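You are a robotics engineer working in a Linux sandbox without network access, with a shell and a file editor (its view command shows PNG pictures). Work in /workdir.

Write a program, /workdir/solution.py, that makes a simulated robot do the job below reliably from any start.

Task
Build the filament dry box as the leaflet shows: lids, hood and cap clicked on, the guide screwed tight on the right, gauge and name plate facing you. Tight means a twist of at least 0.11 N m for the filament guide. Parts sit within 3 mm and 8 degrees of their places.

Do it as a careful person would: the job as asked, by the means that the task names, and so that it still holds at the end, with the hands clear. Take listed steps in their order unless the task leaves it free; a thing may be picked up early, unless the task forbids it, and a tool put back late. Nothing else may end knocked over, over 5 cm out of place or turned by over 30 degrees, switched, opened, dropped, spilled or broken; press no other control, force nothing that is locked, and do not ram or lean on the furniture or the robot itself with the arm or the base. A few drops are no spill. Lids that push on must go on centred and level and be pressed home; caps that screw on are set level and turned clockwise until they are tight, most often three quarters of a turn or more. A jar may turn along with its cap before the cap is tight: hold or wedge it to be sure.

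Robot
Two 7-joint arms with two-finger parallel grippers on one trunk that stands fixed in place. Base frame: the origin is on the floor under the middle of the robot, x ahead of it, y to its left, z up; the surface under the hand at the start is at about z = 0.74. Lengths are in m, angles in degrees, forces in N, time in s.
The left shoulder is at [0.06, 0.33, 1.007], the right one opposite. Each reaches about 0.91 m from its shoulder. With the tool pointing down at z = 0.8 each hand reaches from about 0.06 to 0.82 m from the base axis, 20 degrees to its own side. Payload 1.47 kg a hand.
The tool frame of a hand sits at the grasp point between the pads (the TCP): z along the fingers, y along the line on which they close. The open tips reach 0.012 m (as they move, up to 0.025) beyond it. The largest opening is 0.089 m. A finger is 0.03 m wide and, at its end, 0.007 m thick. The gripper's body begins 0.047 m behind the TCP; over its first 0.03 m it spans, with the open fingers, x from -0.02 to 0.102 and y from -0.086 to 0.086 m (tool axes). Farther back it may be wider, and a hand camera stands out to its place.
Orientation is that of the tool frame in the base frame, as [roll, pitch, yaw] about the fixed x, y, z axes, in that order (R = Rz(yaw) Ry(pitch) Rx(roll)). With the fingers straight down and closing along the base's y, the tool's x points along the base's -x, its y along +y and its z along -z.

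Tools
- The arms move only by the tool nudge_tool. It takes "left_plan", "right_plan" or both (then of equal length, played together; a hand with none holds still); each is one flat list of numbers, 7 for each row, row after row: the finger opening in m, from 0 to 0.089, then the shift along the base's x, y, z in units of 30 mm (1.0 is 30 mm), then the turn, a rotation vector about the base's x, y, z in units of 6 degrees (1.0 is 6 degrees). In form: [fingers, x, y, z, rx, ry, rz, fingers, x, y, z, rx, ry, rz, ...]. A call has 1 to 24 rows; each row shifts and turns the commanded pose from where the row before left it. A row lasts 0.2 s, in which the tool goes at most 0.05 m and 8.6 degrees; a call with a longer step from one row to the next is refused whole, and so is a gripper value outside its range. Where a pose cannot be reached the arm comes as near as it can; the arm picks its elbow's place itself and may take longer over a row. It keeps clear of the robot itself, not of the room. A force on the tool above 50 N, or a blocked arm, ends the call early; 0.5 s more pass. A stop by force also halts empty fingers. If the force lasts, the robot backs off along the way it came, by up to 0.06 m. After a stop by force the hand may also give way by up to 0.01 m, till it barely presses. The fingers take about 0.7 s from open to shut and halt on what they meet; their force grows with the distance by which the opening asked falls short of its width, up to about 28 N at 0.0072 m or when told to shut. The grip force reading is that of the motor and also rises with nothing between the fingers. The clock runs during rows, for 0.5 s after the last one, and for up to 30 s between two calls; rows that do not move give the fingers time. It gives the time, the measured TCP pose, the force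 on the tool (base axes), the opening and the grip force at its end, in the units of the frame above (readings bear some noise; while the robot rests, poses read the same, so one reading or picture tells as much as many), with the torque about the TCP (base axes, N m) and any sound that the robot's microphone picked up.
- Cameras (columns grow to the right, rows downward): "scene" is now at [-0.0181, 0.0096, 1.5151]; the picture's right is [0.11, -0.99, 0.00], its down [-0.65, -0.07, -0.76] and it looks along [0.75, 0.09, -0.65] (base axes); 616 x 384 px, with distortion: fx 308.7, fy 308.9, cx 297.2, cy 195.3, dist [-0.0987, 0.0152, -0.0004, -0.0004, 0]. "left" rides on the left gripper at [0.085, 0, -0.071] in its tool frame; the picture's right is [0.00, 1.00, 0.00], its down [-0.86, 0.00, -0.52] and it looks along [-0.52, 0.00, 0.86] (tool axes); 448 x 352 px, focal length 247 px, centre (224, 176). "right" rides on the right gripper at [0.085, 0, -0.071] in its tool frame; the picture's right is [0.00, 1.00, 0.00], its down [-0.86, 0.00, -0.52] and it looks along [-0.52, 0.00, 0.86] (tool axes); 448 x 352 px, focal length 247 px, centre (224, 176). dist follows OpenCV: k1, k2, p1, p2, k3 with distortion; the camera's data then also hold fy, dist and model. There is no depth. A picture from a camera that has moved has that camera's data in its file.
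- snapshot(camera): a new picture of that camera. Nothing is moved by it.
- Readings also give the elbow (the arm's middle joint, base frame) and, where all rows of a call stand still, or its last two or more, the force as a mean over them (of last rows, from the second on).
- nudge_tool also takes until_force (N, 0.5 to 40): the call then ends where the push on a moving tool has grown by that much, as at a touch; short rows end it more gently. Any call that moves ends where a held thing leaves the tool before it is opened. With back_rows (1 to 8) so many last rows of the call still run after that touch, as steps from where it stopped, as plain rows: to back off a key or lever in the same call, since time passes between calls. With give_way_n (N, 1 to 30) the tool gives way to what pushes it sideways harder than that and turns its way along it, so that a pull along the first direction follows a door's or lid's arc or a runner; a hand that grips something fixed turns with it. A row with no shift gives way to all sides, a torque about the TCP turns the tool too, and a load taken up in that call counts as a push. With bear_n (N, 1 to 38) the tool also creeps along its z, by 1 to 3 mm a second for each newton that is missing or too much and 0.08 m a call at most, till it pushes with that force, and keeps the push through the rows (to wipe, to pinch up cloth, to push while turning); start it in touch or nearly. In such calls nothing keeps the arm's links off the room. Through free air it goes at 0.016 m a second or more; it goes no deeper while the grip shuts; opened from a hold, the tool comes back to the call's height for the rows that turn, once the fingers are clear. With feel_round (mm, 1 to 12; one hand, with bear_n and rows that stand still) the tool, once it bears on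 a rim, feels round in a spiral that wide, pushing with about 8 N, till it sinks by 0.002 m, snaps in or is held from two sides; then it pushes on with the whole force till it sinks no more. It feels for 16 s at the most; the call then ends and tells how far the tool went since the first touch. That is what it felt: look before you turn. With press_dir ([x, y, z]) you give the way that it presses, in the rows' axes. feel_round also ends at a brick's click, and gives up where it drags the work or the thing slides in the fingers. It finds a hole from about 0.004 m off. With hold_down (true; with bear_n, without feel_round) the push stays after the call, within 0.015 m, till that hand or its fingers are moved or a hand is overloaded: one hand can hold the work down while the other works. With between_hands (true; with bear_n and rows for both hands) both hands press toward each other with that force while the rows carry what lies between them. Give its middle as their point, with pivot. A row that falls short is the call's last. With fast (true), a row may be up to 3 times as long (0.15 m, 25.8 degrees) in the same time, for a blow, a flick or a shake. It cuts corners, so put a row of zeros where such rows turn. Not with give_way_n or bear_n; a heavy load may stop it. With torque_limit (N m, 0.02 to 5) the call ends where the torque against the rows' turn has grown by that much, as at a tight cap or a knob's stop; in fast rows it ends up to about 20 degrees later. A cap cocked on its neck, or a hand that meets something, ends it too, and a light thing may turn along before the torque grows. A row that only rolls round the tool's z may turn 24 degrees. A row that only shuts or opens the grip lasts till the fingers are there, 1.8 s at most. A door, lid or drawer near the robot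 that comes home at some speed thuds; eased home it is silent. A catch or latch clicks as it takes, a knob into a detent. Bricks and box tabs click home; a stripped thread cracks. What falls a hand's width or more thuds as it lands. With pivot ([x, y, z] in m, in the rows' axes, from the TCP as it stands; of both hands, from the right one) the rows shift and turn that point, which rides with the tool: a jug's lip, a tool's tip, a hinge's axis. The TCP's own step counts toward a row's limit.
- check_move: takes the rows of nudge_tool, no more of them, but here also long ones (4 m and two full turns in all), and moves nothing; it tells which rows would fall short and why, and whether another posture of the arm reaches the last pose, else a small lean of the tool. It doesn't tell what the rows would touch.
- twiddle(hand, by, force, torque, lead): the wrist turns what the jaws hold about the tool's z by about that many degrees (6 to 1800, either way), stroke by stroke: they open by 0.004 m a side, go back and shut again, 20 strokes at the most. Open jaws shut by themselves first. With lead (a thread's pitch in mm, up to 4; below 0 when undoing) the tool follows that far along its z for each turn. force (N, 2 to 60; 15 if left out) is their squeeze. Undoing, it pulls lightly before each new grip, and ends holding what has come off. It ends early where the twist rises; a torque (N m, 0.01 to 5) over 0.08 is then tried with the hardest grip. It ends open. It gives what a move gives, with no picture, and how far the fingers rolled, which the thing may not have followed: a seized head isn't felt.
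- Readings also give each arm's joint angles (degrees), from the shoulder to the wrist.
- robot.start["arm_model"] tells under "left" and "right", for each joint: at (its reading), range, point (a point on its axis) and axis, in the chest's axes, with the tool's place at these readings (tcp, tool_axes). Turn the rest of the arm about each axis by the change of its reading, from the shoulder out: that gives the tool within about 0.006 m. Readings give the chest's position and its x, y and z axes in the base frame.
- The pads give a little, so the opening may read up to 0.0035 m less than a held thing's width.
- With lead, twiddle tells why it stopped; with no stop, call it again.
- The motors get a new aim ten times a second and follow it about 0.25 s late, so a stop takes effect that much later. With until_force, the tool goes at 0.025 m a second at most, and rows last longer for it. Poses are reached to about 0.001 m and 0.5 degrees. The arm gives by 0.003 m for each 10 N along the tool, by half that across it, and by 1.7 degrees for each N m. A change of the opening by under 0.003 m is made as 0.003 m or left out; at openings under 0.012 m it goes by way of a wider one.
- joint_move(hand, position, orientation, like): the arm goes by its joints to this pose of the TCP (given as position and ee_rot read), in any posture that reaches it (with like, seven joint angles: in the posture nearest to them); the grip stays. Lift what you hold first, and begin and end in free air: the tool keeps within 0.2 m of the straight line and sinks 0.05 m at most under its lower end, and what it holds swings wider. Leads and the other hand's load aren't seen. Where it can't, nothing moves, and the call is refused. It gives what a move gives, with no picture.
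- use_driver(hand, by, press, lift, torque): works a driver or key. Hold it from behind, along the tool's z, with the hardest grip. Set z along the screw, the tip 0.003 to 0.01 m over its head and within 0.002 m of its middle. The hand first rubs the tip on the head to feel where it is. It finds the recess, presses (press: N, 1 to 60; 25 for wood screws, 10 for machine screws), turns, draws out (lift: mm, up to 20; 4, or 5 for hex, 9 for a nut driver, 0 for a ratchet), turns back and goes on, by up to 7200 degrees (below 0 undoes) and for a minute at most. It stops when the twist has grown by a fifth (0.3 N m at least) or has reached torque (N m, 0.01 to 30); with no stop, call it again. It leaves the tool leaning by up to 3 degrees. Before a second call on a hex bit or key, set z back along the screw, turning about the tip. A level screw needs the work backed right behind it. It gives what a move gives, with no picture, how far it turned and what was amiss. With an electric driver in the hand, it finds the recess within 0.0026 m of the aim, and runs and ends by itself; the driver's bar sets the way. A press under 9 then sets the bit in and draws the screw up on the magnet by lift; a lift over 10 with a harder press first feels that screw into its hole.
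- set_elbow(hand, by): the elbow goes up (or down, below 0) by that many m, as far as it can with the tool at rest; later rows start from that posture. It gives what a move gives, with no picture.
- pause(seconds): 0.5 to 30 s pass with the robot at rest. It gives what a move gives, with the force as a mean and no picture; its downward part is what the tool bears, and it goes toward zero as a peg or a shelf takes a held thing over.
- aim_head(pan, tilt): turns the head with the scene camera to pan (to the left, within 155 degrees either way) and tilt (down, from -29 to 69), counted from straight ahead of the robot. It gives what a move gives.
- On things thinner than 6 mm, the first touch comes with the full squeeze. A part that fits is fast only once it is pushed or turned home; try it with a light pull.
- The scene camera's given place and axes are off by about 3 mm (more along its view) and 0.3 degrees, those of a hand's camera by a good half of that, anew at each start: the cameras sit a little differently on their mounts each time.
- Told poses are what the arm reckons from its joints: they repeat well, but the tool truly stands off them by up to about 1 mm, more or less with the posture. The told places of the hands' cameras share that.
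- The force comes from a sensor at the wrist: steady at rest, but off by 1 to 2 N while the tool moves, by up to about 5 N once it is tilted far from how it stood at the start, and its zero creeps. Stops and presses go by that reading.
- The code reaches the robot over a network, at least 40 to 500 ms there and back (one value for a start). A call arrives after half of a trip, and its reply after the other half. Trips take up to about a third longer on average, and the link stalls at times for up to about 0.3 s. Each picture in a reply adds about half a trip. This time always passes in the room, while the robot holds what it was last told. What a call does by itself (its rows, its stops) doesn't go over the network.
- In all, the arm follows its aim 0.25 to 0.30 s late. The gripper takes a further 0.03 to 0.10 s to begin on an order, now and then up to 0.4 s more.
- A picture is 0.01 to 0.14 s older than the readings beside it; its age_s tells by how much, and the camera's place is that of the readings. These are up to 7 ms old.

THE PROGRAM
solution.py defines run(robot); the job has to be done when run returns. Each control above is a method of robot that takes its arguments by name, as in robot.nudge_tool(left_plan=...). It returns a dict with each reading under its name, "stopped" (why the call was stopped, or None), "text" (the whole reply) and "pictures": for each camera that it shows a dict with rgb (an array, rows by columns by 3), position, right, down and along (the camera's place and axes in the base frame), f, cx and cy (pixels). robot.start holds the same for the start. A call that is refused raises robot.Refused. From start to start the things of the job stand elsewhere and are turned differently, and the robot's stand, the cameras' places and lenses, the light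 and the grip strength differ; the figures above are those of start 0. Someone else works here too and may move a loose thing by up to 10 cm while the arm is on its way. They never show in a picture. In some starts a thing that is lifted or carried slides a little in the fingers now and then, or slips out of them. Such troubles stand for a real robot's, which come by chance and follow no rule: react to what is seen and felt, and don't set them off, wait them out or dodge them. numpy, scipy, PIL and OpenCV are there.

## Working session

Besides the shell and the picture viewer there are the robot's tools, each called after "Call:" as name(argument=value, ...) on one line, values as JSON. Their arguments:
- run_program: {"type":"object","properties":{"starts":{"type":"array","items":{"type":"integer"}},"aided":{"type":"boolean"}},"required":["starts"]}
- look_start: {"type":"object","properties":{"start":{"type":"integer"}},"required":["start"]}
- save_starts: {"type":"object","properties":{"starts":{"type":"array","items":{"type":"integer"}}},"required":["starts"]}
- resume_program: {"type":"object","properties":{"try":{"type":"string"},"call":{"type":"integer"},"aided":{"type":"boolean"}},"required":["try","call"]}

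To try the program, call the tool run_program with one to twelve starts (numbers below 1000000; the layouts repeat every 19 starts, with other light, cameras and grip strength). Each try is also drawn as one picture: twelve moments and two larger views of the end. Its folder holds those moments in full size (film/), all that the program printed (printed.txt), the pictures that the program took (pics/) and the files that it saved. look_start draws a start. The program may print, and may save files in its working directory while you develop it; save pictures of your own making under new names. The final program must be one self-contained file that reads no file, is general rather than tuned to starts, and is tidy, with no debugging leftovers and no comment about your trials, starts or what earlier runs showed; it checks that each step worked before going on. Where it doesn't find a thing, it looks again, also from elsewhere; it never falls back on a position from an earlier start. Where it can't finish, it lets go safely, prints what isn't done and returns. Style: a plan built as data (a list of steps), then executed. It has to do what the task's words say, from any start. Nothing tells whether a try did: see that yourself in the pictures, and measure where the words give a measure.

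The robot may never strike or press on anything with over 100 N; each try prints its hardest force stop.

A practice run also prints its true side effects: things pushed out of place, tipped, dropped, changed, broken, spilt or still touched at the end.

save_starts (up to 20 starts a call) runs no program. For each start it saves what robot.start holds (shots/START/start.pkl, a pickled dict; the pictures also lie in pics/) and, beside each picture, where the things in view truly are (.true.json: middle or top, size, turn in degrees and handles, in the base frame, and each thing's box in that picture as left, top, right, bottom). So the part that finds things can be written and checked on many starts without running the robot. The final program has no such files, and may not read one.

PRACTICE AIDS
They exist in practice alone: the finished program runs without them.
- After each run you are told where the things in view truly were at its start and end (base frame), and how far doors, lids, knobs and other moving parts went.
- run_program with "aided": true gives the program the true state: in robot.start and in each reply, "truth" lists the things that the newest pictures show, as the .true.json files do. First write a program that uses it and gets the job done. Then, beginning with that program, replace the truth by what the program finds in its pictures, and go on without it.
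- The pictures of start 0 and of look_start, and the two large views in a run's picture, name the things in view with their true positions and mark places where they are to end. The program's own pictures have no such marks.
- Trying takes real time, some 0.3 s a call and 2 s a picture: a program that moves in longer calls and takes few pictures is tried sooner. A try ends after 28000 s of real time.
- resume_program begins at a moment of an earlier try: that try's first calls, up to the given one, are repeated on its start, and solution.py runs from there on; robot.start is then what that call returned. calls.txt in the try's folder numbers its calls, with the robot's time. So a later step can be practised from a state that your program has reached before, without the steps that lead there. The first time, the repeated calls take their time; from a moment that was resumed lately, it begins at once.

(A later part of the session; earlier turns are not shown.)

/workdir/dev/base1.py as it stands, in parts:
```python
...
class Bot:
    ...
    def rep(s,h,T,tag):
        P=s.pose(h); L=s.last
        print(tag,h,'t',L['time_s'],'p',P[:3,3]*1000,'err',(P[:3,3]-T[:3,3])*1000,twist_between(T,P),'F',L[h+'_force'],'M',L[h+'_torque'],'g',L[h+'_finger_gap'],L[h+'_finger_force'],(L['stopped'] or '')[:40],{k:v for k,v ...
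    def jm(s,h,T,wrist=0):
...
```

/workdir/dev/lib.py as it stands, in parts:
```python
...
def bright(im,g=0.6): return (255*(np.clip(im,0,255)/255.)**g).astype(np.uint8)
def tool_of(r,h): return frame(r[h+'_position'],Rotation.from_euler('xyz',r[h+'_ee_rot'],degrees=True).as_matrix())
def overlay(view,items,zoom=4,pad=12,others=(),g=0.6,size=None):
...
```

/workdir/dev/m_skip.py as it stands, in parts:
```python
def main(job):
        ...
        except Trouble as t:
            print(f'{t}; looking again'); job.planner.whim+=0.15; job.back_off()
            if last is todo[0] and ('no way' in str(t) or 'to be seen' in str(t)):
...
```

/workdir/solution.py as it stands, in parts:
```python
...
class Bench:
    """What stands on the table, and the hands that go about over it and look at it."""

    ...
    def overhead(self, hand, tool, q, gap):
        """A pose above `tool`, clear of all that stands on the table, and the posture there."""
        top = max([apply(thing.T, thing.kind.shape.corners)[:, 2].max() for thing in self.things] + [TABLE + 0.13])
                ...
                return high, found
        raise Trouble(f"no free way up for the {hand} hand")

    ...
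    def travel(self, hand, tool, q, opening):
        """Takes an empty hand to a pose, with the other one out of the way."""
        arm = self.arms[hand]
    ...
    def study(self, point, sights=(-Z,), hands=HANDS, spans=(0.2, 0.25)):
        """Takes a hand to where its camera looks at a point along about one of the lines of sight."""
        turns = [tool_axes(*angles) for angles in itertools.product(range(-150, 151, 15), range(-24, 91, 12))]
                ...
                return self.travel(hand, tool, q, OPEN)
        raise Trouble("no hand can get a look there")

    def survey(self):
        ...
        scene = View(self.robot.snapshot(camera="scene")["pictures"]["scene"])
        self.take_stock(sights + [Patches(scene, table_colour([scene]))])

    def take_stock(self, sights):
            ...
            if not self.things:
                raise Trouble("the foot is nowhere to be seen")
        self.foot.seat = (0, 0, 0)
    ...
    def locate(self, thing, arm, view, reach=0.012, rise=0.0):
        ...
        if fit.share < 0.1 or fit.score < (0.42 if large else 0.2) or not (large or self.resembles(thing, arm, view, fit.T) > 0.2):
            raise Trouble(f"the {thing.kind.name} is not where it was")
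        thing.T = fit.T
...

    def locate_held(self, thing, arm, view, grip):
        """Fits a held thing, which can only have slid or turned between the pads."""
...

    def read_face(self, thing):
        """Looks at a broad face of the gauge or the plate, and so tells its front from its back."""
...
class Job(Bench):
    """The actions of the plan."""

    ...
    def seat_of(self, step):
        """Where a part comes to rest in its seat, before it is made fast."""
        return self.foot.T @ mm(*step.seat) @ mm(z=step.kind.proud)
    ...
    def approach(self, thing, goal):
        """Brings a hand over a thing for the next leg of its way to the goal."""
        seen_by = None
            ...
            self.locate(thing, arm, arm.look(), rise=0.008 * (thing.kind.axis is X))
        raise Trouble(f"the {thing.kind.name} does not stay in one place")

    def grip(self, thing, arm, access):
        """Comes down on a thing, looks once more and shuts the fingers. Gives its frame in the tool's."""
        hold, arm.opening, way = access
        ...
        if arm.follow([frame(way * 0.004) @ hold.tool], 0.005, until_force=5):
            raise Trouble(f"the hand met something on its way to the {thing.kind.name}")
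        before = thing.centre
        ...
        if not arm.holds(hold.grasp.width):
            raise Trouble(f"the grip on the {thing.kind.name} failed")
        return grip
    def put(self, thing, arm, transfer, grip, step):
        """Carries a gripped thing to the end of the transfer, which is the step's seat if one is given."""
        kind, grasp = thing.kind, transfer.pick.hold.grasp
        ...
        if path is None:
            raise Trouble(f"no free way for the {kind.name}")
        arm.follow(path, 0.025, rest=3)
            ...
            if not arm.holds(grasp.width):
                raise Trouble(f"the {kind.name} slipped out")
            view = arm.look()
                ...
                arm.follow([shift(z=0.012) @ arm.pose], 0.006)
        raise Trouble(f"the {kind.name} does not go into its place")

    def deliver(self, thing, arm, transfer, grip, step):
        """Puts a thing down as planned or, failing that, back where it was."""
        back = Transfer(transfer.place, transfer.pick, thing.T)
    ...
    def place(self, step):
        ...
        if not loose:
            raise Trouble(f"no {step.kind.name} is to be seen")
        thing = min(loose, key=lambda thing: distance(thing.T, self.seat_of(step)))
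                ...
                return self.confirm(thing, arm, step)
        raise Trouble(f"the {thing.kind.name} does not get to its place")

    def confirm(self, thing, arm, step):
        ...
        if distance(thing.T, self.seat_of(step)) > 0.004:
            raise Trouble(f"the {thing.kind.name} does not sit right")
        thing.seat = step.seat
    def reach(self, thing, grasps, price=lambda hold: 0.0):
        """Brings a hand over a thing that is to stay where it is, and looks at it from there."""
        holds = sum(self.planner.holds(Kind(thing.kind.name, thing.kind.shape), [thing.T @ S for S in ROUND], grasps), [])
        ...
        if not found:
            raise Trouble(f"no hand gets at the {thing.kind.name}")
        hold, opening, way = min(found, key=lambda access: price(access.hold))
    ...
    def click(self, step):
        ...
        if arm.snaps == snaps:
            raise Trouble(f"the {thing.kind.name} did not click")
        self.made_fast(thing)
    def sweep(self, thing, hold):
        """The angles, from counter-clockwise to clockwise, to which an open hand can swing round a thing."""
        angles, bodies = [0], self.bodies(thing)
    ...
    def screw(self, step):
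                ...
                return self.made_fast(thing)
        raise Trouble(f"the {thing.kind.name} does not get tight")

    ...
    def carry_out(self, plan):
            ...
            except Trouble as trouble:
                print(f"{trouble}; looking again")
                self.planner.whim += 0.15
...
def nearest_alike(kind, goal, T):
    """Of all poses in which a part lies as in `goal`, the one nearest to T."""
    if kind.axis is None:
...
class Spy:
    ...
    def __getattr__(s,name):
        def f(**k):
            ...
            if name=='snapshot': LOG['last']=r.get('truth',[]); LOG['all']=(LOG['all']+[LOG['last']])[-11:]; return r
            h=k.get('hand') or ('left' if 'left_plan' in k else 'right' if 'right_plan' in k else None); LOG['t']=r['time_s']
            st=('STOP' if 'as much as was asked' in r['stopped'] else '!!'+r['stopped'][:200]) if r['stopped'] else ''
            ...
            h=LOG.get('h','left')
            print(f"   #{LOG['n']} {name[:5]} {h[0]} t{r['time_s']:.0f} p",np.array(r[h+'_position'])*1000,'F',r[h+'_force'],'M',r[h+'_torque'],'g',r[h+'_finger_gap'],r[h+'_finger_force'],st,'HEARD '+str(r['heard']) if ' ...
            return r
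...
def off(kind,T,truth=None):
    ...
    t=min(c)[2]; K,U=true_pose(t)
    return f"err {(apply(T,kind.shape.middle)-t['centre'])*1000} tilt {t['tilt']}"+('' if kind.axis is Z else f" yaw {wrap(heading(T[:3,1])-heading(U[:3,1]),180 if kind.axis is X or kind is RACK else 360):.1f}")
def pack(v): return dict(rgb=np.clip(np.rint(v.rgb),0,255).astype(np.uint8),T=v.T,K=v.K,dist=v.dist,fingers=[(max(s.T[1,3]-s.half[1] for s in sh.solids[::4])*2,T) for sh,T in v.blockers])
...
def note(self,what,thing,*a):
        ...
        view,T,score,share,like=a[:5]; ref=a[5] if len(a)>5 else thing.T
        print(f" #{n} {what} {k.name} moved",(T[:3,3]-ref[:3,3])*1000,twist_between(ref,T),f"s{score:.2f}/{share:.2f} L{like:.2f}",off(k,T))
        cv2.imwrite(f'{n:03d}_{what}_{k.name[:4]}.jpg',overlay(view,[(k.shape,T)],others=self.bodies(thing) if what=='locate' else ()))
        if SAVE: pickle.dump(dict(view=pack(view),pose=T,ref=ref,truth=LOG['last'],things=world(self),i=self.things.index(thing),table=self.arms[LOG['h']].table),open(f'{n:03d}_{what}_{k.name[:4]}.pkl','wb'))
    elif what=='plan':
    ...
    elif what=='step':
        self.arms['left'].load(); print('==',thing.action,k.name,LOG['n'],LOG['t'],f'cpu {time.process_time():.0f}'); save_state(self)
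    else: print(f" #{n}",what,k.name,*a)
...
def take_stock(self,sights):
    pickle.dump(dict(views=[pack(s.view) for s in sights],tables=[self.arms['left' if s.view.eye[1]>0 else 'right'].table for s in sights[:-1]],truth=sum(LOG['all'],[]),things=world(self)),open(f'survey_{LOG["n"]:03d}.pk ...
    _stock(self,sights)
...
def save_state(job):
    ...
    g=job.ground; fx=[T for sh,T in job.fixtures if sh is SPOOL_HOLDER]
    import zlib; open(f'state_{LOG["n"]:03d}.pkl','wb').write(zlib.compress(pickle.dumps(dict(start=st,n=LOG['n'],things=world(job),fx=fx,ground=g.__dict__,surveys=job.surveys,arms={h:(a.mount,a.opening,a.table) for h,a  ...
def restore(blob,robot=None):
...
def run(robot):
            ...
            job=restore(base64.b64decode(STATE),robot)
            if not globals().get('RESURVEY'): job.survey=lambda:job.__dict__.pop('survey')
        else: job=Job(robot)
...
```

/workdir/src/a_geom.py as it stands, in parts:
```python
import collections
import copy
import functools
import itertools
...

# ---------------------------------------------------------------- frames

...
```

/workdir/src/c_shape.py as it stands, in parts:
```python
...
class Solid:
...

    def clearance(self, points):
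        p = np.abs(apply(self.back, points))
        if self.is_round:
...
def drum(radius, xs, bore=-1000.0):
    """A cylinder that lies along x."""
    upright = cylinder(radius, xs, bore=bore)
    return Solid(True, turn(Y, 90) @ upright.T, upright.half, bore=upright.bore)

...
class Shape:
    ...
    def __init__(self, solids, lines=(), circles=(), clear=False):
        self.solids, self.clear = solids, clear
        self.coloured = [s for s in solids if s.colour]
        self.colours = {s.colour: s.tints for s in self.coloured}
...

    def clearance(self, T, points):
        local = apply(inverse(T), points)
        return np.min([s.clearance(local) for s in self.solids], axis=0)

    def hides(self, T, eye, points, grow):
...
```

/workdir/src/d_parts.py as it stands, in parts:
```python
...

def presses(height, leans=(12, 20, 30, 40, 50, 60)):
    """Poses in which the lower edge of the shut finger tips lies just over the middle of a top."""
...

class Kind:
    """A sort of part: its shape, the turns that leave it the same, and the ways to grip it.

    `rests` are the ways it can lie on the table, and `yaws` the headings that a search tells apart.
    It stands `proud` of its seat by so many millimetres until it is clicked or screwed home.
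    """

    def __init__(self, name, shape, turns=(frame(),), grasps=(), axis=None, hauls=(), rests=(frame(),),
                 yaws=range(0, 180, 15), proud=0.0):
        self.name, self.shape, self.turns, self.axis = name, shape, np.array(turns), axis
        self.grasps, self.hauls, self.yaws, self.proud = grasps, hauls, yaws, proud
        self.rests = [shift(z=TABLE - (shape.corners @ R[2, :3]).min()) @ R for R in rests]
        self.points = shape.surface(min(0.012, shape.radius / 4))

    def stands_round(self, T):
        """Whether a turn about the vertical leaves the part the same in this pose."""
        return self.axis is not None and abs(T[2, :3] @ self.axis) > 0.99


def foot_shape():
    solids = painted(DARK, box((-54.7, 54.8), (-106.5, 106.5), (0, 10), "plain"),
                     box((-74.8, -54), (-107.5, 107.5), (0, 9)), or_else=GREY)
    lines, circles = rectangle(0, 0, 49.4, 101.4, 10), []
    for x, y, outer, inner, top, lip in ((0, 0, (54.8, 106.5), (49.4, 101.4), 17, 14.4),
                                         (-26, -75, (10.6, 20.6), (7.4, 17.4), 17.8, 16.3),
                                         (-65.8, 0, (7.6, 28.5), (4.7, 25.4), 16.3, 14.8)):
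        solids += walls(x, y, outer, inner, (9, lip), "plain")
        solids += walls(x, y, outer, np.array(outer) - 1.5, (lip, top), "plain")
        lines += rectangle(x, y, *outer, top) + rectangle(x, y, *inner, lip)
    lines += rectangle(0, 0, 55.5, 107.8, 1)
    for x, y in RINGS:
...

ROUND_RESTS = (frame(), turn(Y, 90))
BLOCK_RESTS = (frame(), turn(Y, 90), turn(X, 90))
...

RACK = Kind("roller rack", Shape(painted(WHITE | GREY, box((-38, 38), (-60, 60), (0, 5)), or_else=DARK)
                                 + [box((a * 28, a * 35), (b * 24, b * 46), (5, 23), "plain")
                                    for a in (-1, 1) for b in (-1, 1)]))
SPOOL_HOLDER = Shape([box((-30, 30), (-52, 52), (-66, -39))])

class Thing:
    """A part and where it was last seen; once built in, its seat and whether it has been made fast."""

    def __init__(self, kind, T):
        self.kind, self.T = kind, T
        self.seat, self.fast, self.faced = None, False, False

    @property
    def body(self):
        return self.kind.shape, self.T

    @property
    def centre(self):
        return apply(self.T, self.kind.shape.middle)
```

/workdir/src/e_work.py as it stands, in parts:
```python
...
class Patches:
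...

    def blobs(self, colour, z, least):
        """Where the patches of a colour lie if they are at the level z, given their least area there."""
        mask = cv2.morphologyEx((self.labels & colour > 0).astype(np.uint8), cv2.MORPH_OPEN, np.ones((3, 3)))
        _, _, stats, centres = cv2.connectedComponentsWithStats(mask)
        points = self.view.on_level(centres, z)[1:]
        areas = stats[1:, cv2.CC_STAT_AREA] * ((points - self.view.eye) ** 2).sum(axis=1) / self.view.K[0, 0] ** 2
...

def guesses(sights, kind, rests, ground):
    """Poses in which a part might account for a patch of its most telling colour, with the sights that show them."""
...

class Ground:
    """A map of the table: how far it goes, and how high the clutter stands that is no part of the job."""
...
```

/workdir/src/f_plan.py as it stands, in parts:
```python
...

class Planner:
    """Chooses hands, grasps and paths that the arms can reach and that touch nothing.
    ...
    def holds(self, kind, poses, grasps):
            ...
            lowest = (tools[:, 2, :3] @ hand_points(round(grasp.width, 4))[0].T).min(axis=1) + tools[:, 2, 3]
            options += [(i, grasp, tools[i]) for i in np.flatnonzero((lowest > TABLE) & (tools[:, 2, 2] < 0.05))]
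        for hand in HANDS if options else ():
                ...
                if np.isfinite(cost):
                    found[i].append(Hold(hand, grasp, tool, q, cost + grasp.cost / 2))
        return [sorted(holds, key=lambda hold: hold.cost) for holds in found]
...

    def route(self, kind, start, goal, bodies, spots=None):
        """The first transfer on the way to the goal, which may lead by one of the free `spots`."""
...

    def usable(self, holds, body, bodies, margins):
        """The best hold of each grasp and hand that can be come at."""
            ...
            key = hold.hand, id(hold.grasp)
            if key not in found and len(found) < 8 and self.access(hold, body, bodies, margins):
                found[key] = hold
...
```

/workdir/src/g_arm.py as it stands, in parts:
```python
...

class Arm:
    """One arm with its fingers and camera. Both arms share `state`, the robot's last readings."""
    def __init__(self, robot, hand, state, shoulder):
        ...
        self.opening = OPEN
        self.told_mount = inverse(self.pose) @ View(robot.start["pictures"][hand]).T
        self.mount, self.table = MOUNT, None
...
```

View /tmp/s.png

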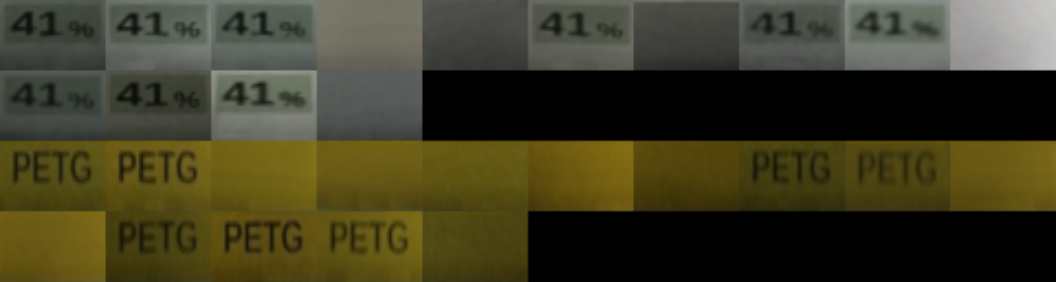

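```bash
cd /workdir; cp -r src /tmp/src_025; python3 - <<'E'
import re
def sub(f,a,b,n=1):
    s=open(f).read(); assert s.count(a)>=1,(f,a); assert n!=1 or s.count(a)==1,(f,a,s.count(a)); open(f,'w').write(s.replace(a,b))
f='src/c_shape.py'
sub(f,'''    def clearance(self, points):
        p = np.abs''','''    def placed(self, T):
        solid = Solid(self.is_round, T @ self.T, self.half, self.look, self.bore)
        solid.colour, solid.tints = self.colour, self.tints
        return solid

    def clearance(self, points):
        p = np.abs''')
sub(f,'''    upright = cylinder(radius, xs, bore=bore)
    return Solid(True, turn(Y, 90) @ upright.T, upright.half, bore=upright.bore)''','''    return cylinder(radius, xs, bore=bore).placed(turn(Y, 90))''')
sub(f,'''        self.solids, self.clear = solids, clear
''','''        self.solids, self.clear, self.berth = solids, clear, 0.0
''')
sub(f,'''    def clearance(self, T, points):
        local = apply(inverse(T), points)
        return np.min([s.clearance(local) for s in self.solids], axis=0)
''','''    def with_berth(self, berth):
        """The same shape, to be passed with so much more room."""
        shape = copy.copy(self)
        shape.berth, shape.radius = berth, self.radius + berth
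        return shape

    def clearance(self, T, points):
        local = apply(inverse(T), points)
        return np.min([s.clearance(local) for s in self.solids], axis=0) - self.berth
''')

f='src/d_parts.py'
sub(f,'''def presses(height''','''def all_round(at, width, across, height):
    """Grasps from all round a part that close along the y of the frame `at` in its middle.

    Some come straight at a face. The others slant into a corner so that the pads clear the table
    with the part on either of the two faces there, and so serve to turn it over.
    """
    grasps = []
    for quarter, deep in enumerate((height, across) * 2):
        grasps += pinches(at @ turn(Y, 90 * quarter), width, min(deep / 2 - 2, 6), (-20, 0, 20), cost=0.6)
    for flip, spin, lean, side in itertools.product((0, 180), (0, 180), (30, 60), (0, 180)):
        sin, cos = np.sin(np.radians(lean)), np.cos(np.radians(lean))
        pinched = height - 2 - 30 * sin + (across / 2 - 2) * sin / cos
        pad = mm(across / 2 - 2 - 15 * cos, 0, 2 + 15 * sin - height / 2) @ tool_axes(0, lean) @ turn(Z, side)
        if pinched > 2.5:
            T = at @ turn(Y, flip) @ turn(Z, spin) @ pad @ shift(z=-finger_tip(width / 1000))
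            grasps.append(Grasp(T, width / 1000, 0.6 + 4 / pinched))
    return grasps


def presses(height''')
s=open(f).read()
a=s.index('class Kind:'); b=s.index('def foot_shape')
s=s[:a]+'''class Kind:
    """A sort of part: its shape, the turns that leave it the same, and the ways to grip it.

    It is laid out in one of the `usual` ways, and can lie on the table in its `rests`; `yaws` are the headings
    that a search tells apart. The `spare` grasps serve where it lies otherwise, the `hauls` to slide it along.
    It stands `proud` of its seat by so many millimetres until it is clicked or screwed home.
    """

    def __init__(self, name, shape, turns=(frame(),), axis=None, grasps=(), spare=(), hauls=(),
                 usual=(frame(),), rests=(frame(),), yaws=range(0, 180, 15), proud=0.0):
        self.name, self.shape, self.turns, self.axis = name, shape, np.array(turns), axis
        self.grasps, self.spare, self.hauls, self.yaws, self.proud = list(grasps), list(spare), hauls, yaws, proud
        self.usual, self.rests = ([shift(z=TABLE - (shape.corners @ R[2, :3]).min()) @ R for R in ways]
                                  for ways in (usual, rests))
        self.points = shape.surface(min(0.012, shape.radius / 4))
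        self.large = shape.radius > 0.05

    def stands_round(self, T):
        """Whether a turn about the vertical leaves the part the same in this pose."""
        return self.axis is not None and abs(T[2, :3] @ self.axis) > 0.99

    def levelled(self, T):
        """The same pose, with a round part turned about its axis until its y is level."""
        if self.axis is None or self.stands_round(T):
            return T
        axis = T[:3, :3] @ self.axis
        return frame(T[:3, 3]) @ turn(Z, heading(axis)) @ turn(Y, angle_between(axis, Z) - angle_between(self.axis, Z))


'''+s[b:]
a=s.index('ROUND_RESTS ='); b=s.index('RACK =')
s=s[:a]+'''ROUND_RESTS = (frame(), turn(Y, 90), turn(Y, 180))
BLOCK_RESTS = (frame(), turn(Y, 90), turn(X, 90))
HOOD_RESTS = (frame(), turn(Y, -90), turn(Y, 90))
ALL_YAWS = range(0, 360, 15)

FOOT = Kind("foot", foot_shape(), yaws=range(-75, 91, 15))
ROLLER = Kind("roller",
              Shape(painted(ORANGE, drum(10, (-24, 24)), drum(14, (-26.5, -24)), drum(14, (24, 26.5)))
                    + [drum(4, (-34, 34))]),
              [turn(Z, 0), turn(Z, 180)], X, pinches(frame(), 20, 13, (0, 8, 15, 21, 26), sides=(0,)),
              [g for a in (-40, -20, 0, 20, 40) for g in pinches(turn(X, a), 20, 7, (-25, 0, 25), cost=0.6, sides=(0,))],
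              usual=[mm(z=8.5)])
POT = Kind("pot",
           Shape(painted(WHITE | GREY, cylinder(15, (0, 33.5)), cylinder(12, (33.5, 39.5)), or_else=ORANGE)
                 + painted(ORANGE, cylinder(9.3, (39.4, 39.5)))),
           ROUND, Z, pinches(mm(z=27), 30, 10, LEANS, sides=(0,)), all_round(mm(z=19.7), 30, 30, 39.5),
           rests=ROUND_RESTS, yaws=ALL_YAWS)
LID = Kind("lid",
           Shape(painted(TEAL, cylinder(15.45, (0, 10.3))) + [cylinder(14.8, (10.3, 10.9))],
                 circles=[(0, 0, 10.9, r + side) for r in (3.1, 6.6, 10.1) for side in (-0.5, 0.5)]),
           ROUND, Z, pinches(mm(z=8), 31.2, 6.3, LEANS, sides=(0,)), all_round(mm(z=5.45), 31.2, 31, 10.9),
           rests=ROUND_RESTS, yaws=ALL_YAWS, proud=1.2)
GAUGE = Kind("gauge", Shape(painted(WHITE | GREY, box((-7, 7), (-17, 17), (0, 32)))),
             grasps=pinches(mm(z=26) @ CROSSWISE, 14, 12, (-15, 0, 15, 30), cost=0.1)
             + pinches(mm(z=28), 34, 6.5, (-15,) + LEANS),
             spare=all_round(mm(z=16), 34, 14, 32) + all_round(mm(z=16) @ CROSSWISE, 14, 34, 32), rests=BLOCK_RESTS)
PLATE = Kind("name plate", Shape(painted(YELLOW, box((-4, 4), (-25, 25), (0, 24)))),
             grasps=pinches(mm(z=18) @ CROSSWISE, 8, 7, (-15, 0, 15, 30)) + pinches(mm(z=18), 50, 9, (-15,) + LEANS),
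             spare=all_round(mm(z=12), 50, 8, 24) + all_round(mm(z=12) @ CROSSWISE, 8, 50, 24), rests=BLOCK_RESTS)
SPOOL = Kind("spool",
             Shape(painted(GREEN, drum(52, (-19, 19), 26))
                   + painted(GREEN, drum(60, (-22, -19), 26), drum(60, (19, 22), 26), or_else=DARK)),
             [turn(Z, a) @ turn(X, b) for a in (0, 180) for b in range(0, 360, 20)], X,
             pinches(mm(z=43) @ CROSSWISE, 44, 17, (0, 20, 40), depth=10, sides=(0,)),
             [g for s in (-1, 1) for g in pinches(mm(-20.5, s * 38), 44, 22, (60, 72), 18, 1.0, (0,))],
             usual=[mm(z=6)], rests=(frame(), turn(Y, 90)))
HOOD = Kind("hood", hood_shape(),
            grasps=pinches(mm(z=164), 60, 12, range(-75, 76, 15), depth=8)
            + pinches(mm(z=169), 60, 11, (-90, 90), depth=10)
            + pinches(mm(z=164) @ CROSSWISE, 16, 12, (0, 15, 30), cost=0.2),
            hauls=[g for a in (-1, 1) for b in (-1, 1) for g in pinches(
                mm(a * 20, b * 99.5, 8) @ turn(X, 180) @ turn(Z, 90 + a * 90), 3, 16, (30, 42), 10, sides=(0,))]
            + [g for a in (-20, 20) for g in pinches(mm(z=173) @ turn(Z, a), 61, 16, (90,), 16)],
            usual=HOOD_RESTS, rests=HOOD_RESTS, yaws=ALL_YAWS, proud=1.2)
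GUIDE = Kind("guide", Shape(painted(BLUE, cylinder(11.8, (0, 11)), cylinder(13, (11, 21)), cylinder(5, (21, 30)))),
             ROUND, Z, pinches(mm(z=16), 26, 11, LEANS, depth=5, sides=(0,)), all_round(mm(z=15), 26, 26, 30),
             rests=ROUND_RESTS[:2], yaws=ALL_YAWS, proud=4.8)
CAP = Kind("cap", Shape(painted(RED, cylinder(8.95, (0, 14.6))) + [cylinder(7.5, (14.6, 16))]),
           ROUND, Z, pinches(mm(z=11), 18, 8, LEANS, sides=(0,)),
           all_round(mm(z=8), 18, 18, 16) + pinches(mm(z=11), 18, 8, (90,), 5),
           rests=ROUND_RESTS, yaws=ALL_YAWS, proud=1.2)

'''+s[b:]
a=s.index('class Thing:')
s=s[:a]+'''class Thing:
    """A part and where it was last seen; once built in, its seat and whether it has been made fast.

    It is `sure` while it is known how it lies, and `faced` once the marks on its front have been seen.
    """

    def __init__(self, kind, T, sure):
        self.kind, self.T, self.sure = kind, T, sure
        self.seat, self.pressed, self.fast, self.faced = None, False, False, kind not in (GAUGE, PLATE)

    @property
    def body(self):
        tippy = self.seat is None and self.kind in (SPOOL, HOOD)
        return self.kind.shape.with_berth(0.004 * tippy), self.T

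    @property
    def centre(self):
        return apply(self.T, self.kind.shape.middle)
'''
open(f,'w').write(s)

f='src/e_work.py'
sub(f,'''    def blobs(self, colour, z, least):
        """Where the patches of a colour lie if they are at the level z, given their least area there."""
        mask = cv2.morphologyEx((self.labels & colour > 0).astype(np.uint8), cv2.MORPH_OPEN, np.ones((3, 3)))
        _, _, stats, centres = cv2.connectedComponentsWithStats(mask)
''','''    def mask(self, colour):
        return cv2.morphologyEx((self.labels & colour > 0).astype(np.uint8), cv2.MORPH_OPEN, np.ones((3, 3)))

    def blobs(self, colour, z, least):
        """Where the patches of a colour lie if they are at the level z, given their least area there."""
        _, _, stats, centres = cv2.connectedComponentsWithStats(self.mask(colour))
''')
s=open(f).read()
a=s.index('def guesses'); b=s.index('class Ground')
s=s[:a]+'''def nearest_sights(sights, point):
    showing = [sight for sight in sights if sight.view.shows(point)[0]]
    return sorted(showing, key=lambda sight: np.linalg.norm(sight.view.eye - point))[:4]


def apart(points):
    """The points, less those that lie close to an earlier one."""
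    kept = []
    for point in points:
        if all(np.linalg.norm(point - other) > 0.02 for other in kept):
            kept.append(point)
    return kept


Find = collections.namedtuple("Find", "score T sights adrift")


class Search:
    """Finds things of one kind, first by the patches of their most telling colour and then by their edges."""

    def __init__(self, sights, kind, ground, bodies):
        self.sights, self.kind, self.ground, self.bodies = sights, kind, ground, bodies
        self.colour = kind.shape.coloured[0].colour
        corners = np.vstack([solid.corners for solid in kind.shape.coloured if solid.colour == self.colour])
        self.mark, self.least = corners.mean(axis=0), np.prod(np.sort(np.ptp(corners, axis=0))[:2]) * 0.25

    def at(self, point, attitudes, adrift):
        """The likeliest poses near those that put the telling colour at a point."""
        near, shape = nearest_sights(self.sights, point), self.kind.shape
        if not near:
            return []
        poses = [frame(point) @ frame(R=R[:3, :3]) @ frame(-self.mark) for R in attitudes]
        scores = np.array([likeness(near, shape, T) for T in poses])
        peaks = (scores >= np.roll(scores, 1)) & (scores >= np.roll(scores, -1)) & (scores > max(0.1, 0.6 * scores.max()))
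        shifts, turns = ([X, Y, Z], [X, Y, Z]) if adrift else ([X, Y], [Z] * (len(poses) > 1))
        return [Find(*climb(near, shape, poses[k], shifts, turns), near, adrift)
                for k in np.argsort(-scores * peaks)[:min(2 + 2 * adrift, peaks.sum())]]

    def resting(self, rests):
        """Where such things may lie on the table."""
        for rest in rests:
            z, yaws = apply(rest, self.mark)[2], (0,) if self.kind.stands_round(rest) else self.kind.yaws
            points = np.vstack([sight.blobs(self.colour, z, self.least) for sight in self.sights])
            for point in apart(points[self.ground.is_open(points)]):
                yield from self.at(point, [turn(Z, yaw) @ rest for yaw in yaws], False)

    def adrift(self):
        """Where such things may lie on or against others: at points that have their colour in most views."""
        heights = TABLE + np.arange(0.004, 0.2, 0.003)
        rays = [point + np.outer((heights - TABLE) / (sight.view.eye[2] - TABLE), sight.view.eye - point)
                for sight in self.sights for point in sight.blobs(self.colour, TABLE, self.least)]
        if not rays:
            return
        rays, agree, could = np.array(rays), 0, 0
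        for sight in self.sights:
            uv, seen = sight.view.project(rays.reshape(-1, 3)), sight.view.shows(rays.reshape(-1, 3))
            mask = cv2.GaussianBlur(sight.mask(self.colour).astype(np.float32), (0, 0), 4)
            agree, could = agree + seen * sight.view.colours(uv.reshape(len(rays), -1, 2), mask).ravel(), could + seen
        votes = (agree / (could + 2)).reshape(len(rays), -1) * self.ground.is_open(rays)
        best = [rays[k, votes[k].argmax()] for k in np.argsort(-votes.max(axis=1)) if votes[k].max() > 0.2]
        spins = (0,) if self.kind.axis is not None else self.kind.yaws[::2]
        attitudes = [turn(Z, yaw) @ turn(Y, tilt) @ turn(Z, spin)
                     for spin in spins for tilt in range(15, 180, 30) for yaw in range(0, 360, 30)]
        for point in apart(best)[:4]:
            yield from self.at(point, attitudes, True)

    def sharpened(self, find):
        """A find fitted to the edges, and scored by them and by how usual it is."""
        kind, T, views = self.kind, find.T, [sight.view for sight in find.sights]
        if find.adrift:
            for reach in (1.0, 0.5):
                fit = Fitter(views[:3], kind.shape, T, [slide(axis, 0.004 * reach) for axis in (X, Y, Z)],
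                             [swivel(axis, 10 * reach) for axis in (X, Y, Z)], self.bodies).best()
                T = fit.T
        else:
            reach = 0.004 + kind.shape.radius / 12
            wide = [slide(X, reach), slide(Y, reach)] + [swivel(Z, 8)] * (not kind.stands_round(T))
            fit = Fitter(views[:3], kind.shape, T, wide, others=self.bodies).best()
        odds = (1.0 if fit.T[2, 2] > 0.9 else 0.95) * (0.85 if find.adrift else 1.0)
        return find._replace(score=np.sqrt(fit.score) * odds, T=kind.levelled(fit.T))

    def best(self, count, upset):
        """The poses of up to `count` things, whose pixels it claims. If `upset`, they may lie anyhow."""
        kind, finds = self.kind, []
        for rough in (self.resting(kind.rests), self.adrift()) if upset else (self.resting(kind.usual),):
            rough = sorted((f for f in rough if self.ground.is_open(apply(f.T, kind.shape.middle))), key=lambda f: -f.score)
            finds += [self.sharpened(f) for f in rough[:4 * count + 2] if f.score > max(0.2, 0.5 * rough[0].score)]
        for _ in range(count):
            merit, T = max(((f.score * likeness(f.sights, kind.shape, f.T), f.T) for f in finds),
                           key=lambda pair: pair[0], default=(0, None))
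            if merit < 0.15:
                return
            for sight in self.sights:
                sight.claim(kind.shape, T)
            yield T


'''+s[b:]
open(f,'w').write(s)

f='src/f_plan.py'
sub(f,'''            options += [(i, grasp, tools[i]) for i in np.flatnonzero((lowest > TABLE) & (tools[:, 2, 2] < 0.05))]''',
'''            options += [(i, grasp, tools[i]) for i in np.flatnonzero((lowest > TABLE + 0.001) & (tools[:, 2, 2] < 0.05))]''')
sub(f,'''                    found[i].append(Hold(hand, grasp, tool, q, cost + grasp.cost / 2))''',
'''                    lever = np.hypot(*(tool[:3, 3] - apply(poses[i], kind.shape.middle))[:2]) * (kind is SPOOL)
                    found[i].append(Hold(hand, grasp, tool, q, cost + grasp.cost / 2 + 12 * lever))''')
s=open(f).read()
a=s.index('    def route('); b=s.index('    def usable(')
s=s[:a]+'''    def route(self, kind, start, goal, bodies, spots=(), spare=()):
        """The first transfer on the way to the goal, which may lead by some of the free `spots`."""
        picks, places = self.holds(kind, [start, goal], [*kind.grasps, *spare])
        direct = self.transfer(kind, start, goal, picks, places, bodies)
        if direct or not spots:
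            return direct
        picks = self.usable(picks, (kind.shape, start), bodies, PICK_MARGINS)
        places = self.usable(places, (kind.shape, goal), bodies, PLACE_MARGINS)
        if not picks or not places:
            return None
        grasps = list({id(grasp): grasp for grasp in [hold.grasp for hold in picks + places] + list(spare)}.values())
        stops, chains = list(zip(spots, self.holds(kind, spots, grasps))), [(0.0, [(goal, places)])]
        for _ in range(4 if spare else 1):
            chains = lengthened(chains, stops, start)
            options = [(cost + pair_cost(pair), chain) for cost, chain in chains for pair in pairs(picks, chain[0][1])[:1]]
            for _, chain in sorted(options, key=lambda option: option[0])[:40]:
                legs = (self.transfer(kind, A, B, a, b, bodies, 3) for (A, a), (B, b) in zip([(start, picks)] + chain, chain))
                first = next(legs)
                if first and all(legs):
                    return first
        return None

'''+s[b:]
s=s.replace('''len(found) < 8 and''','''len(found) < 12 and''')
s=s.replace('''class Planner:''','''def lengthened(chains, stops, start):
    """For each stop (a pose and its holds), the cheapest of the costed chains of stops with that one put before it."""
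    onward, longer = {}, []
    for cost, chain in chains:
        for hold in chain[0][1]:
            key = hold.hand, id(hold.grasp)
            onward[key] = min(onward.get(key, (np.inf,)), (cost + hold.cost, chain), key=lambda way: way[0])
    for pose, holds in stops:
        ways = [(hold.cost + cost, chain) for hold in holds for cost, chain in [onward.get((hold.hand, id(hold.grasp)), (0, 0))] if chain]
        if ways:
            cost, chain = min(ways, key=lambda way: way[0])
            longer.append((cost + 2 * distance(start, pose), [(pose, holds)] + chain))
    return longer


class Planner:''')
s=s.rstrip('\n')+'\n\n'
open(f,'w').write(s)

f='src/g_arm.py'
sub(f,'''        self.told_mount = inverse(self.pose) @ View(robot.start["pictures"][hand]).T
        self.mount, self.table = MOUNT, None
        self.snaps = 0
''','''        self.mount, self.table = MOUNT, None
        self.snaps, self.popped = 0, False
''')
sub(f,'''        self.snaps += "snap" in str(reply.get("heard")) or "click" in str(reply.get("heard"))
''','''        heard = str(reply.get("heard"))
        self.snaps += "snap" in heard or "click" in heard
        self.popped |= "pop" in heard
''')
sub(f,'''        tool = view.T @ inverse(self.told_mount)
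        return view.moved(tool @ self.mount, [(finger_shape(self.gap), tool)])''','''        return view.moved(self.pose @ self.mount, [(finger_shape(self.gap), self.pose)])''')
sub(f,'''        print('  twists', np.round(np.array(twists[4:]) * 100).astype(int))
''','')
sub(f,'''

STILL = (np.zeros(3), np.zeros(3))
TIGHT = 0.11
''','')
sub(f,'''class Arm:''','''STILL = (np.zeros(3), np.zeros(3))
TIGHT = 0.11


class Arm:''')
sub('src/a_geom.py','''# ---------------------------------------------------------------- frames''','''class NoWay(Trouble):
    """No way was found to bring a part where it is wanted."""


# ---------------------------------------------------------------- frames''')
E
tail -5 src/g_arm.py
```

```text
            step = min(angle, 9.0 if max(twists[-2:]) < TIGHT else 2.5)
            self.swing(centre, -step, 0.00012 * (self.reading("force") - free_force))
            twists.append(self.twist(centre) - free_twist)
            angle -= step
        return twists[-1] >= 2.7 * TIGHT or np.mean(twists[-4:]) >= 2 * TIGHT
```

```bash
cd /workdir; cat > src/j_job.py <<'E'


# ---------------------------------------------------------------- getting about and looking

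INVENTORY = ((FOOT, 1), (SPOOL, 1), (HOOD, 1), (ROLLER, 2), (RACK, 1), (POT, 3), (LID, 3), (GUIDE, 1), (CAP, 1),
             (PLATE, 1), (GAUGE, 1))
LOOKOUTS = ((0.58, 0.52), (0.76, 0.42), (0.76, 0.15), (0.50, 0.31), (0.53, 0.08))


class Bench:
    """What stands on the table, and the hands that go about over it and look at it."""

    def __init__(self, robot):
        self.robot, self.planner = robot, Planner(robot.start)
        state = dict(robot.start)
        self.arms = {hand: Arm(robot, hand, state, self.planner.arms[hand].shoulder) for hand in HANDS}
        self.things, self.holders, self.ground, self.surveys = [], [], None, 0

    @property
    def foot(self):
        return self.things[0]

    @property
    def base(self):
        """The part by which the box is best seen: the foot, until the hood is on."""
        return [thing for thing in self.things if thing.seat is not None and thing.kind in (FOOT, HOOD)][-1]

    def bodies(self, *but):
        clutter = [(self.ground, frame())] if self.ground else []
        return self.holders + clutter + [thing.body for thing in self.things if thing not in but]

    def overhead(self, hand, tool, q, gap):
        """A pose above `tool`, clear of all that stands on the table, and the posture there."""
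        top = max([apply(thing.T, thing.kind.shape.corners)[:, 2].max() for thing in self.things] + [TABLE + 0.13])
        rise = max(0.0, top + 0.11 - tool[2, 3])
        inward = unit((self.planner.arms[hand].shoulder - tool[:3, 3]) * [1, 1, 0])
        ways = itertools.product(np.arange(0, 0.3, 0.03), (0, 0.5, 1))
        for pull, righting in sorted(ways, key=lambda way: way[0] + 0.1 * way[1]):
            high = frame(inward * pull + Z * rise) @ about(tool[:3, 3], swing(tool[:3, 2], -Z), righting) @ tool
            path = [between(tool, high, share) for share in np.linspace(0.125, 1, 8)]
            found = self.planner.track(hand, q, path, self.bodies())
            if found is not None and not any(hand_hits(T, gap, self.bodies()) for T in path):
                return high, found
        raise Trouble(f"no free way up for the {hand} hand")

    def rise(self, arm):
        high, _ = self.overhead(arm.hand, arm.pose, arm.q, arm.gap)
        if distance(high, arm.pose) > 0.005:
            arm.follow([high], 0.04, rest=0)

    def park(self, arm):
        pose = shift(0.38, 0.5 * self.planner.arms[arm.hand].side, 1.07) @ tool_axes(0, 10)
        if distance(arm.pose, pose) > 0.02:
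            self.rise(arm)
            arm.jump(pose, self.planner.postures(arm.hand, pose[None])[0][0])

    def travel(self, hand, tool, q, opening):
        """Takes an empty hand to a pose, with the other one out of the way."""
        arm = self.arms[hand]
        for other in self.arms.values():
            if other is not arm:
                self.park(other)
        q = self.planner.arms[hand].solve(tool[None], q[None])[0][0]
        path = [between(arm.pose, tool, share) for share in np.linspace(0.1, 1, 10)]
        found = self.planner.track(hand, arm.q, path, self.bodies()) if distance(arm.pose, tool) < 0.3 else None
        if (found is None or np.abs(found - q).max() > 30
                or any(hand_hits(T, gap, self.bodies(), 0.015) for T in path for gap in (arm.gap, opening))):
            high, q = self.overhead(hand, tool, q, opening)
            self.rise(arm)
            try:
                arm.jump(high, q)
            except Trouble:
                self.park(arm)
                arm.jump(high, q)
        arm.opening = opening
        arm.follow([tool], 0.035, rest=3)
        return arm

    def study(self, point, sights=(-Z,), hands=HANDS, spans=(0.17, 0.22)):
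        """Takes a hand to where its camera looks at a point along about one of the lines of sight."""
        turns = [tool_axes(*angles) for angles in itertools.product(range(-150, 151, 15), range(-24, 91, 12))]
        tools, misses = [], []
        for R, span, pitch in itertools.product(turns, spans, (10, 0, 22)):
            aim = R @ MOUNT @ turn(X, pitch) @ shift(z=span)
            miss = min(angle_between(aim[:3, 2], sight) for sight in sights)
            if miss < 25:
                tools.append(frame(point - aim[:3, 3]) @ R)
                misses.append(miss / 15 + 5 * span + abs(pitch - 10) / 40)
        options = [(cost + miss + distance(self.arms[hand].pose, tool), hand, tool, q) for hand in hands if tools
                   for tool, miss, q, cost in zip(tools, misses, *self.planner.postures(hand, np.array(tools)))]
        for cost, hand, tool, q in sorted(options, key=lambda option: option[0]):
            eye = (tool @ MOUNT)[:3, 3]
            near = [point + 0.035 * unit(eye - point)]
            if np.isfinite(cost) and not (
                    hand_hits(tool, OPEN, self.bodies(), 0.015) or self.planner.arm_hits(hand, q, self.bodies())
                    or any(shape.hides(T, eye, near, 0.005)[0] for shape, T in self.bodies())):
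                return self.travel(hand, tool, q, OPEN)
        raise NoWay("no hand can get a look there")

    def survey(self):
        """Looks over the whole table, each time from somewhat different places."""
        aside, sights = (0.0, 0.04, -0.03)[self.surveys % 3], []
        self.surveys += 1
        for hand, arm in self.arms.items():
            tools = np.array([shift(x + abs(aside) - 0.036, (y + aside) * self.planner.arms[hand].side, 1.04)
                              @ tool_axes(0, 31) for x, y in LOOKOUTS])
            views = [self.travel(hand, tool, q, OPEN).look()
                     for tool, q, cost in zip(tools, *self.planner.postures(hand, tools)) if np.isfinite(cost)]
            views = arm.calibrate(views) if arm.table is None else views
            sights += [Patches(view, arm.table) for view in views]
        self.park(arm)
        scene = View(self.robot.snapshot(camera="scene")["pictures"]["scene"])
        self.take_stock(sights + [Patches(scene, table_colour([scene]))])

    def take_stock(self, sights):
        """Finds the box and all loose parts. What is found in a new place after the first time may lie anyhow."""
        known, self.ground = self.things, Ground(sights)
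        self.things = [thing for thing in known if thing.seat is not None]
        if known:
            self.check_box(sights)
        for kind, count in INVENTORY:
            if self.things:
                self.ground.shut_out_furniture(sights)
            count -= sum(thing.kind is kind for thing in self.things)
            search = Search(sights, kind, self.ground, self.bodies(), bool(known and kind.grasps))
            for T in search.best(count):
                found = Thing(kind, T, sure=kind.large or not known)
                same = (thing for thing in known if thing.kind is kind and thing.sure and not kind.large
                        and thing not in self.things and np.hypot(*(thing.centre - found.centre)[:2]) < 0.007)
                self.things.append(next(same, found))
            if not self.things:
                raise Trouble("the foot is nowhere to be seen")
        self.foot.seat = (0, 0, 0)
        self.holders = self.holders if known else [(SPOOL_HOLDER, thing.T) for thing in self.things if thing.kind is SPOOL]
        self.ground.add_clutter(sights, [thing.body for thing in self.things] + self.holders)

    def check_box(self, sights):
        """Follows the box if it has been shifted, and gives up the parts that have left their seats."""
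        base, near = self.base, nearest_sights(sights, self.base.centre)
        built = Shape([solid.placed(inverse(base.T) @ thing.T) for thing in self.things for solid in thing.kind.shape.coloured])
        tries = [climb(near, built, shift(x, y) @ base.T, [X, Y], [Z]) for x in (0, -0.06, 0.06) for y in (0, -0.06, 0.06)]
        self.move_box(max(tries, key=lambda found: found[0])[1])
        self.move_box(Fitter([sight.view for sight in near[:2]], base.kind.shape, base.T,
                             [slide(X, 0.014), slide(Y, 0.014), swivel(Z, 8)], others=self.bodies(base)).best().T)
        for thing in sorted(self.things, key=lambda thing: -thing.centre[2]):
            covered = any(shape.hides(T, thing.centre + Z, [thing.centre], 0)[0] for shape, T in self.bodies(thing))
            if thing.fast or thing is self.foot or covered or likeness(nearest_sights(sights, thing.centre), *thing.body) > 0.2:
                for sight in sights:
                    sight.claim(*thing.body)
            else:
                self.things.remove(thing)
                thing.sure = False

    def move_box(self, T):
        """Takes all that is built in along, as the base comes to lie at T."""
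        move = T @ inverse(self.base.T)
        for thing in self.things:
            if thing.seat is not None:
                thing.T = move @ thing.T

    def sight(self, thing, arm, view):
        """A view sorted into colours, in which all other things have claimed their pixels."""
        sight = Patches(view, arm.table)
        for other in self.things:
            if other is not thing:
                sight.claim(*other.body)
        return sight

    def locate(self, thing, arm, view, reach=0.012):
        """The pose of a thing in a close view; it may lie `reach` aside."""
        wide = [slide(X, reach), slide(Y, reach)] + [swivel(Z, 700 * reach)] * (not thing.kind.stands_round(thing.T))
        fit = Fitter([view], thing.kind.shape, thing.T, wide, [slide(Z, 0.001)], self.bodies(thing)).best()
        if thing.kind in (FOOT, HOOD):
            found = fit.score > 0.42
        else:
            found = fit.score > 0.2 and likeness([self.sight(thing, arm, view)], thing.kind.shape, fit.T) > 0.2
        if fit.share < 0.1 or not found:
            thing.sure = False
            raise Trouble(f"the {thing.kind.name} is not where it was")
        return fit.T

    def locate_box(self, arm, view):
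        self.move_box(self.locate(self.base, arm, view, 0.005))

    def locate_held(self, thing, arm, view, grip):
        """The frame of a held thing in the tool's. It is taken to have slid only if that fits clearly better."""
        tool, shape, sight = arm.pose, thing.kind.shape, self.sight(thing, arm, view)
        x, y, z = tool[:3, :3].T
        rocking = [swivel(x, 1), swivel(z, 1)]
        still = Fitter([view], shape, tool @ grip, [slide(axis, 0.0012) for axis in (x, y, z)], rocking + [swivel(y, 1)])
        slid = Fitter([view], shape, tool @ grip, [slide(x, 0.007), slide(z, 0.007), swivel(y, 10)], rocking + [slide(y, 0.0008)])
        fits = [(odds * fit.score * likeness([sight], shape, fit.T), fit.T) for odds, fit in ((1.25, still.best()), (1, slid.best()))]
        thing.T = max(fits, key=lambda fit: fit[0])[1]
        return inverse(tool) @ thing.T

    def examine(self, thing):
        """Looks closely at a small part that has been upset, from several sides, to learn how it lies."""
        sights = []
        for way in (-Z, Y - Z, X - Z, -Y - Z):
            with contextlib.suppress(NoWay):
                arm = self.study(thing.centre, [way])
                sights.append(self.sight(thing, arm, arm.look()))
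        T = next(Search(sights, thing.kind, self.ground, self.bodies(thing), True).best(1), None) if sights else None
        if T is None:
            raise Trouble(f"the {thing.kind.name} is not to be made out")
        thing.T, thing.sure, thing.faced = T, True, thing.kind not in MARKED

    def read_face(self, thing, sides=(-1, 1)):
        """Looks at a broad face of the gauge or the plate, whose front has marks on its upper half."""
        shape, normal = thing.kind.shape, thing.T[:3, 0]
        arm = self.study(thing.centre, [-side * normal - 0.8 * Z for side in sides if side * normal[2] > -0.6])
        view = arm.look()
        thing.T = self.locate(thing, arm, view, 0.008)
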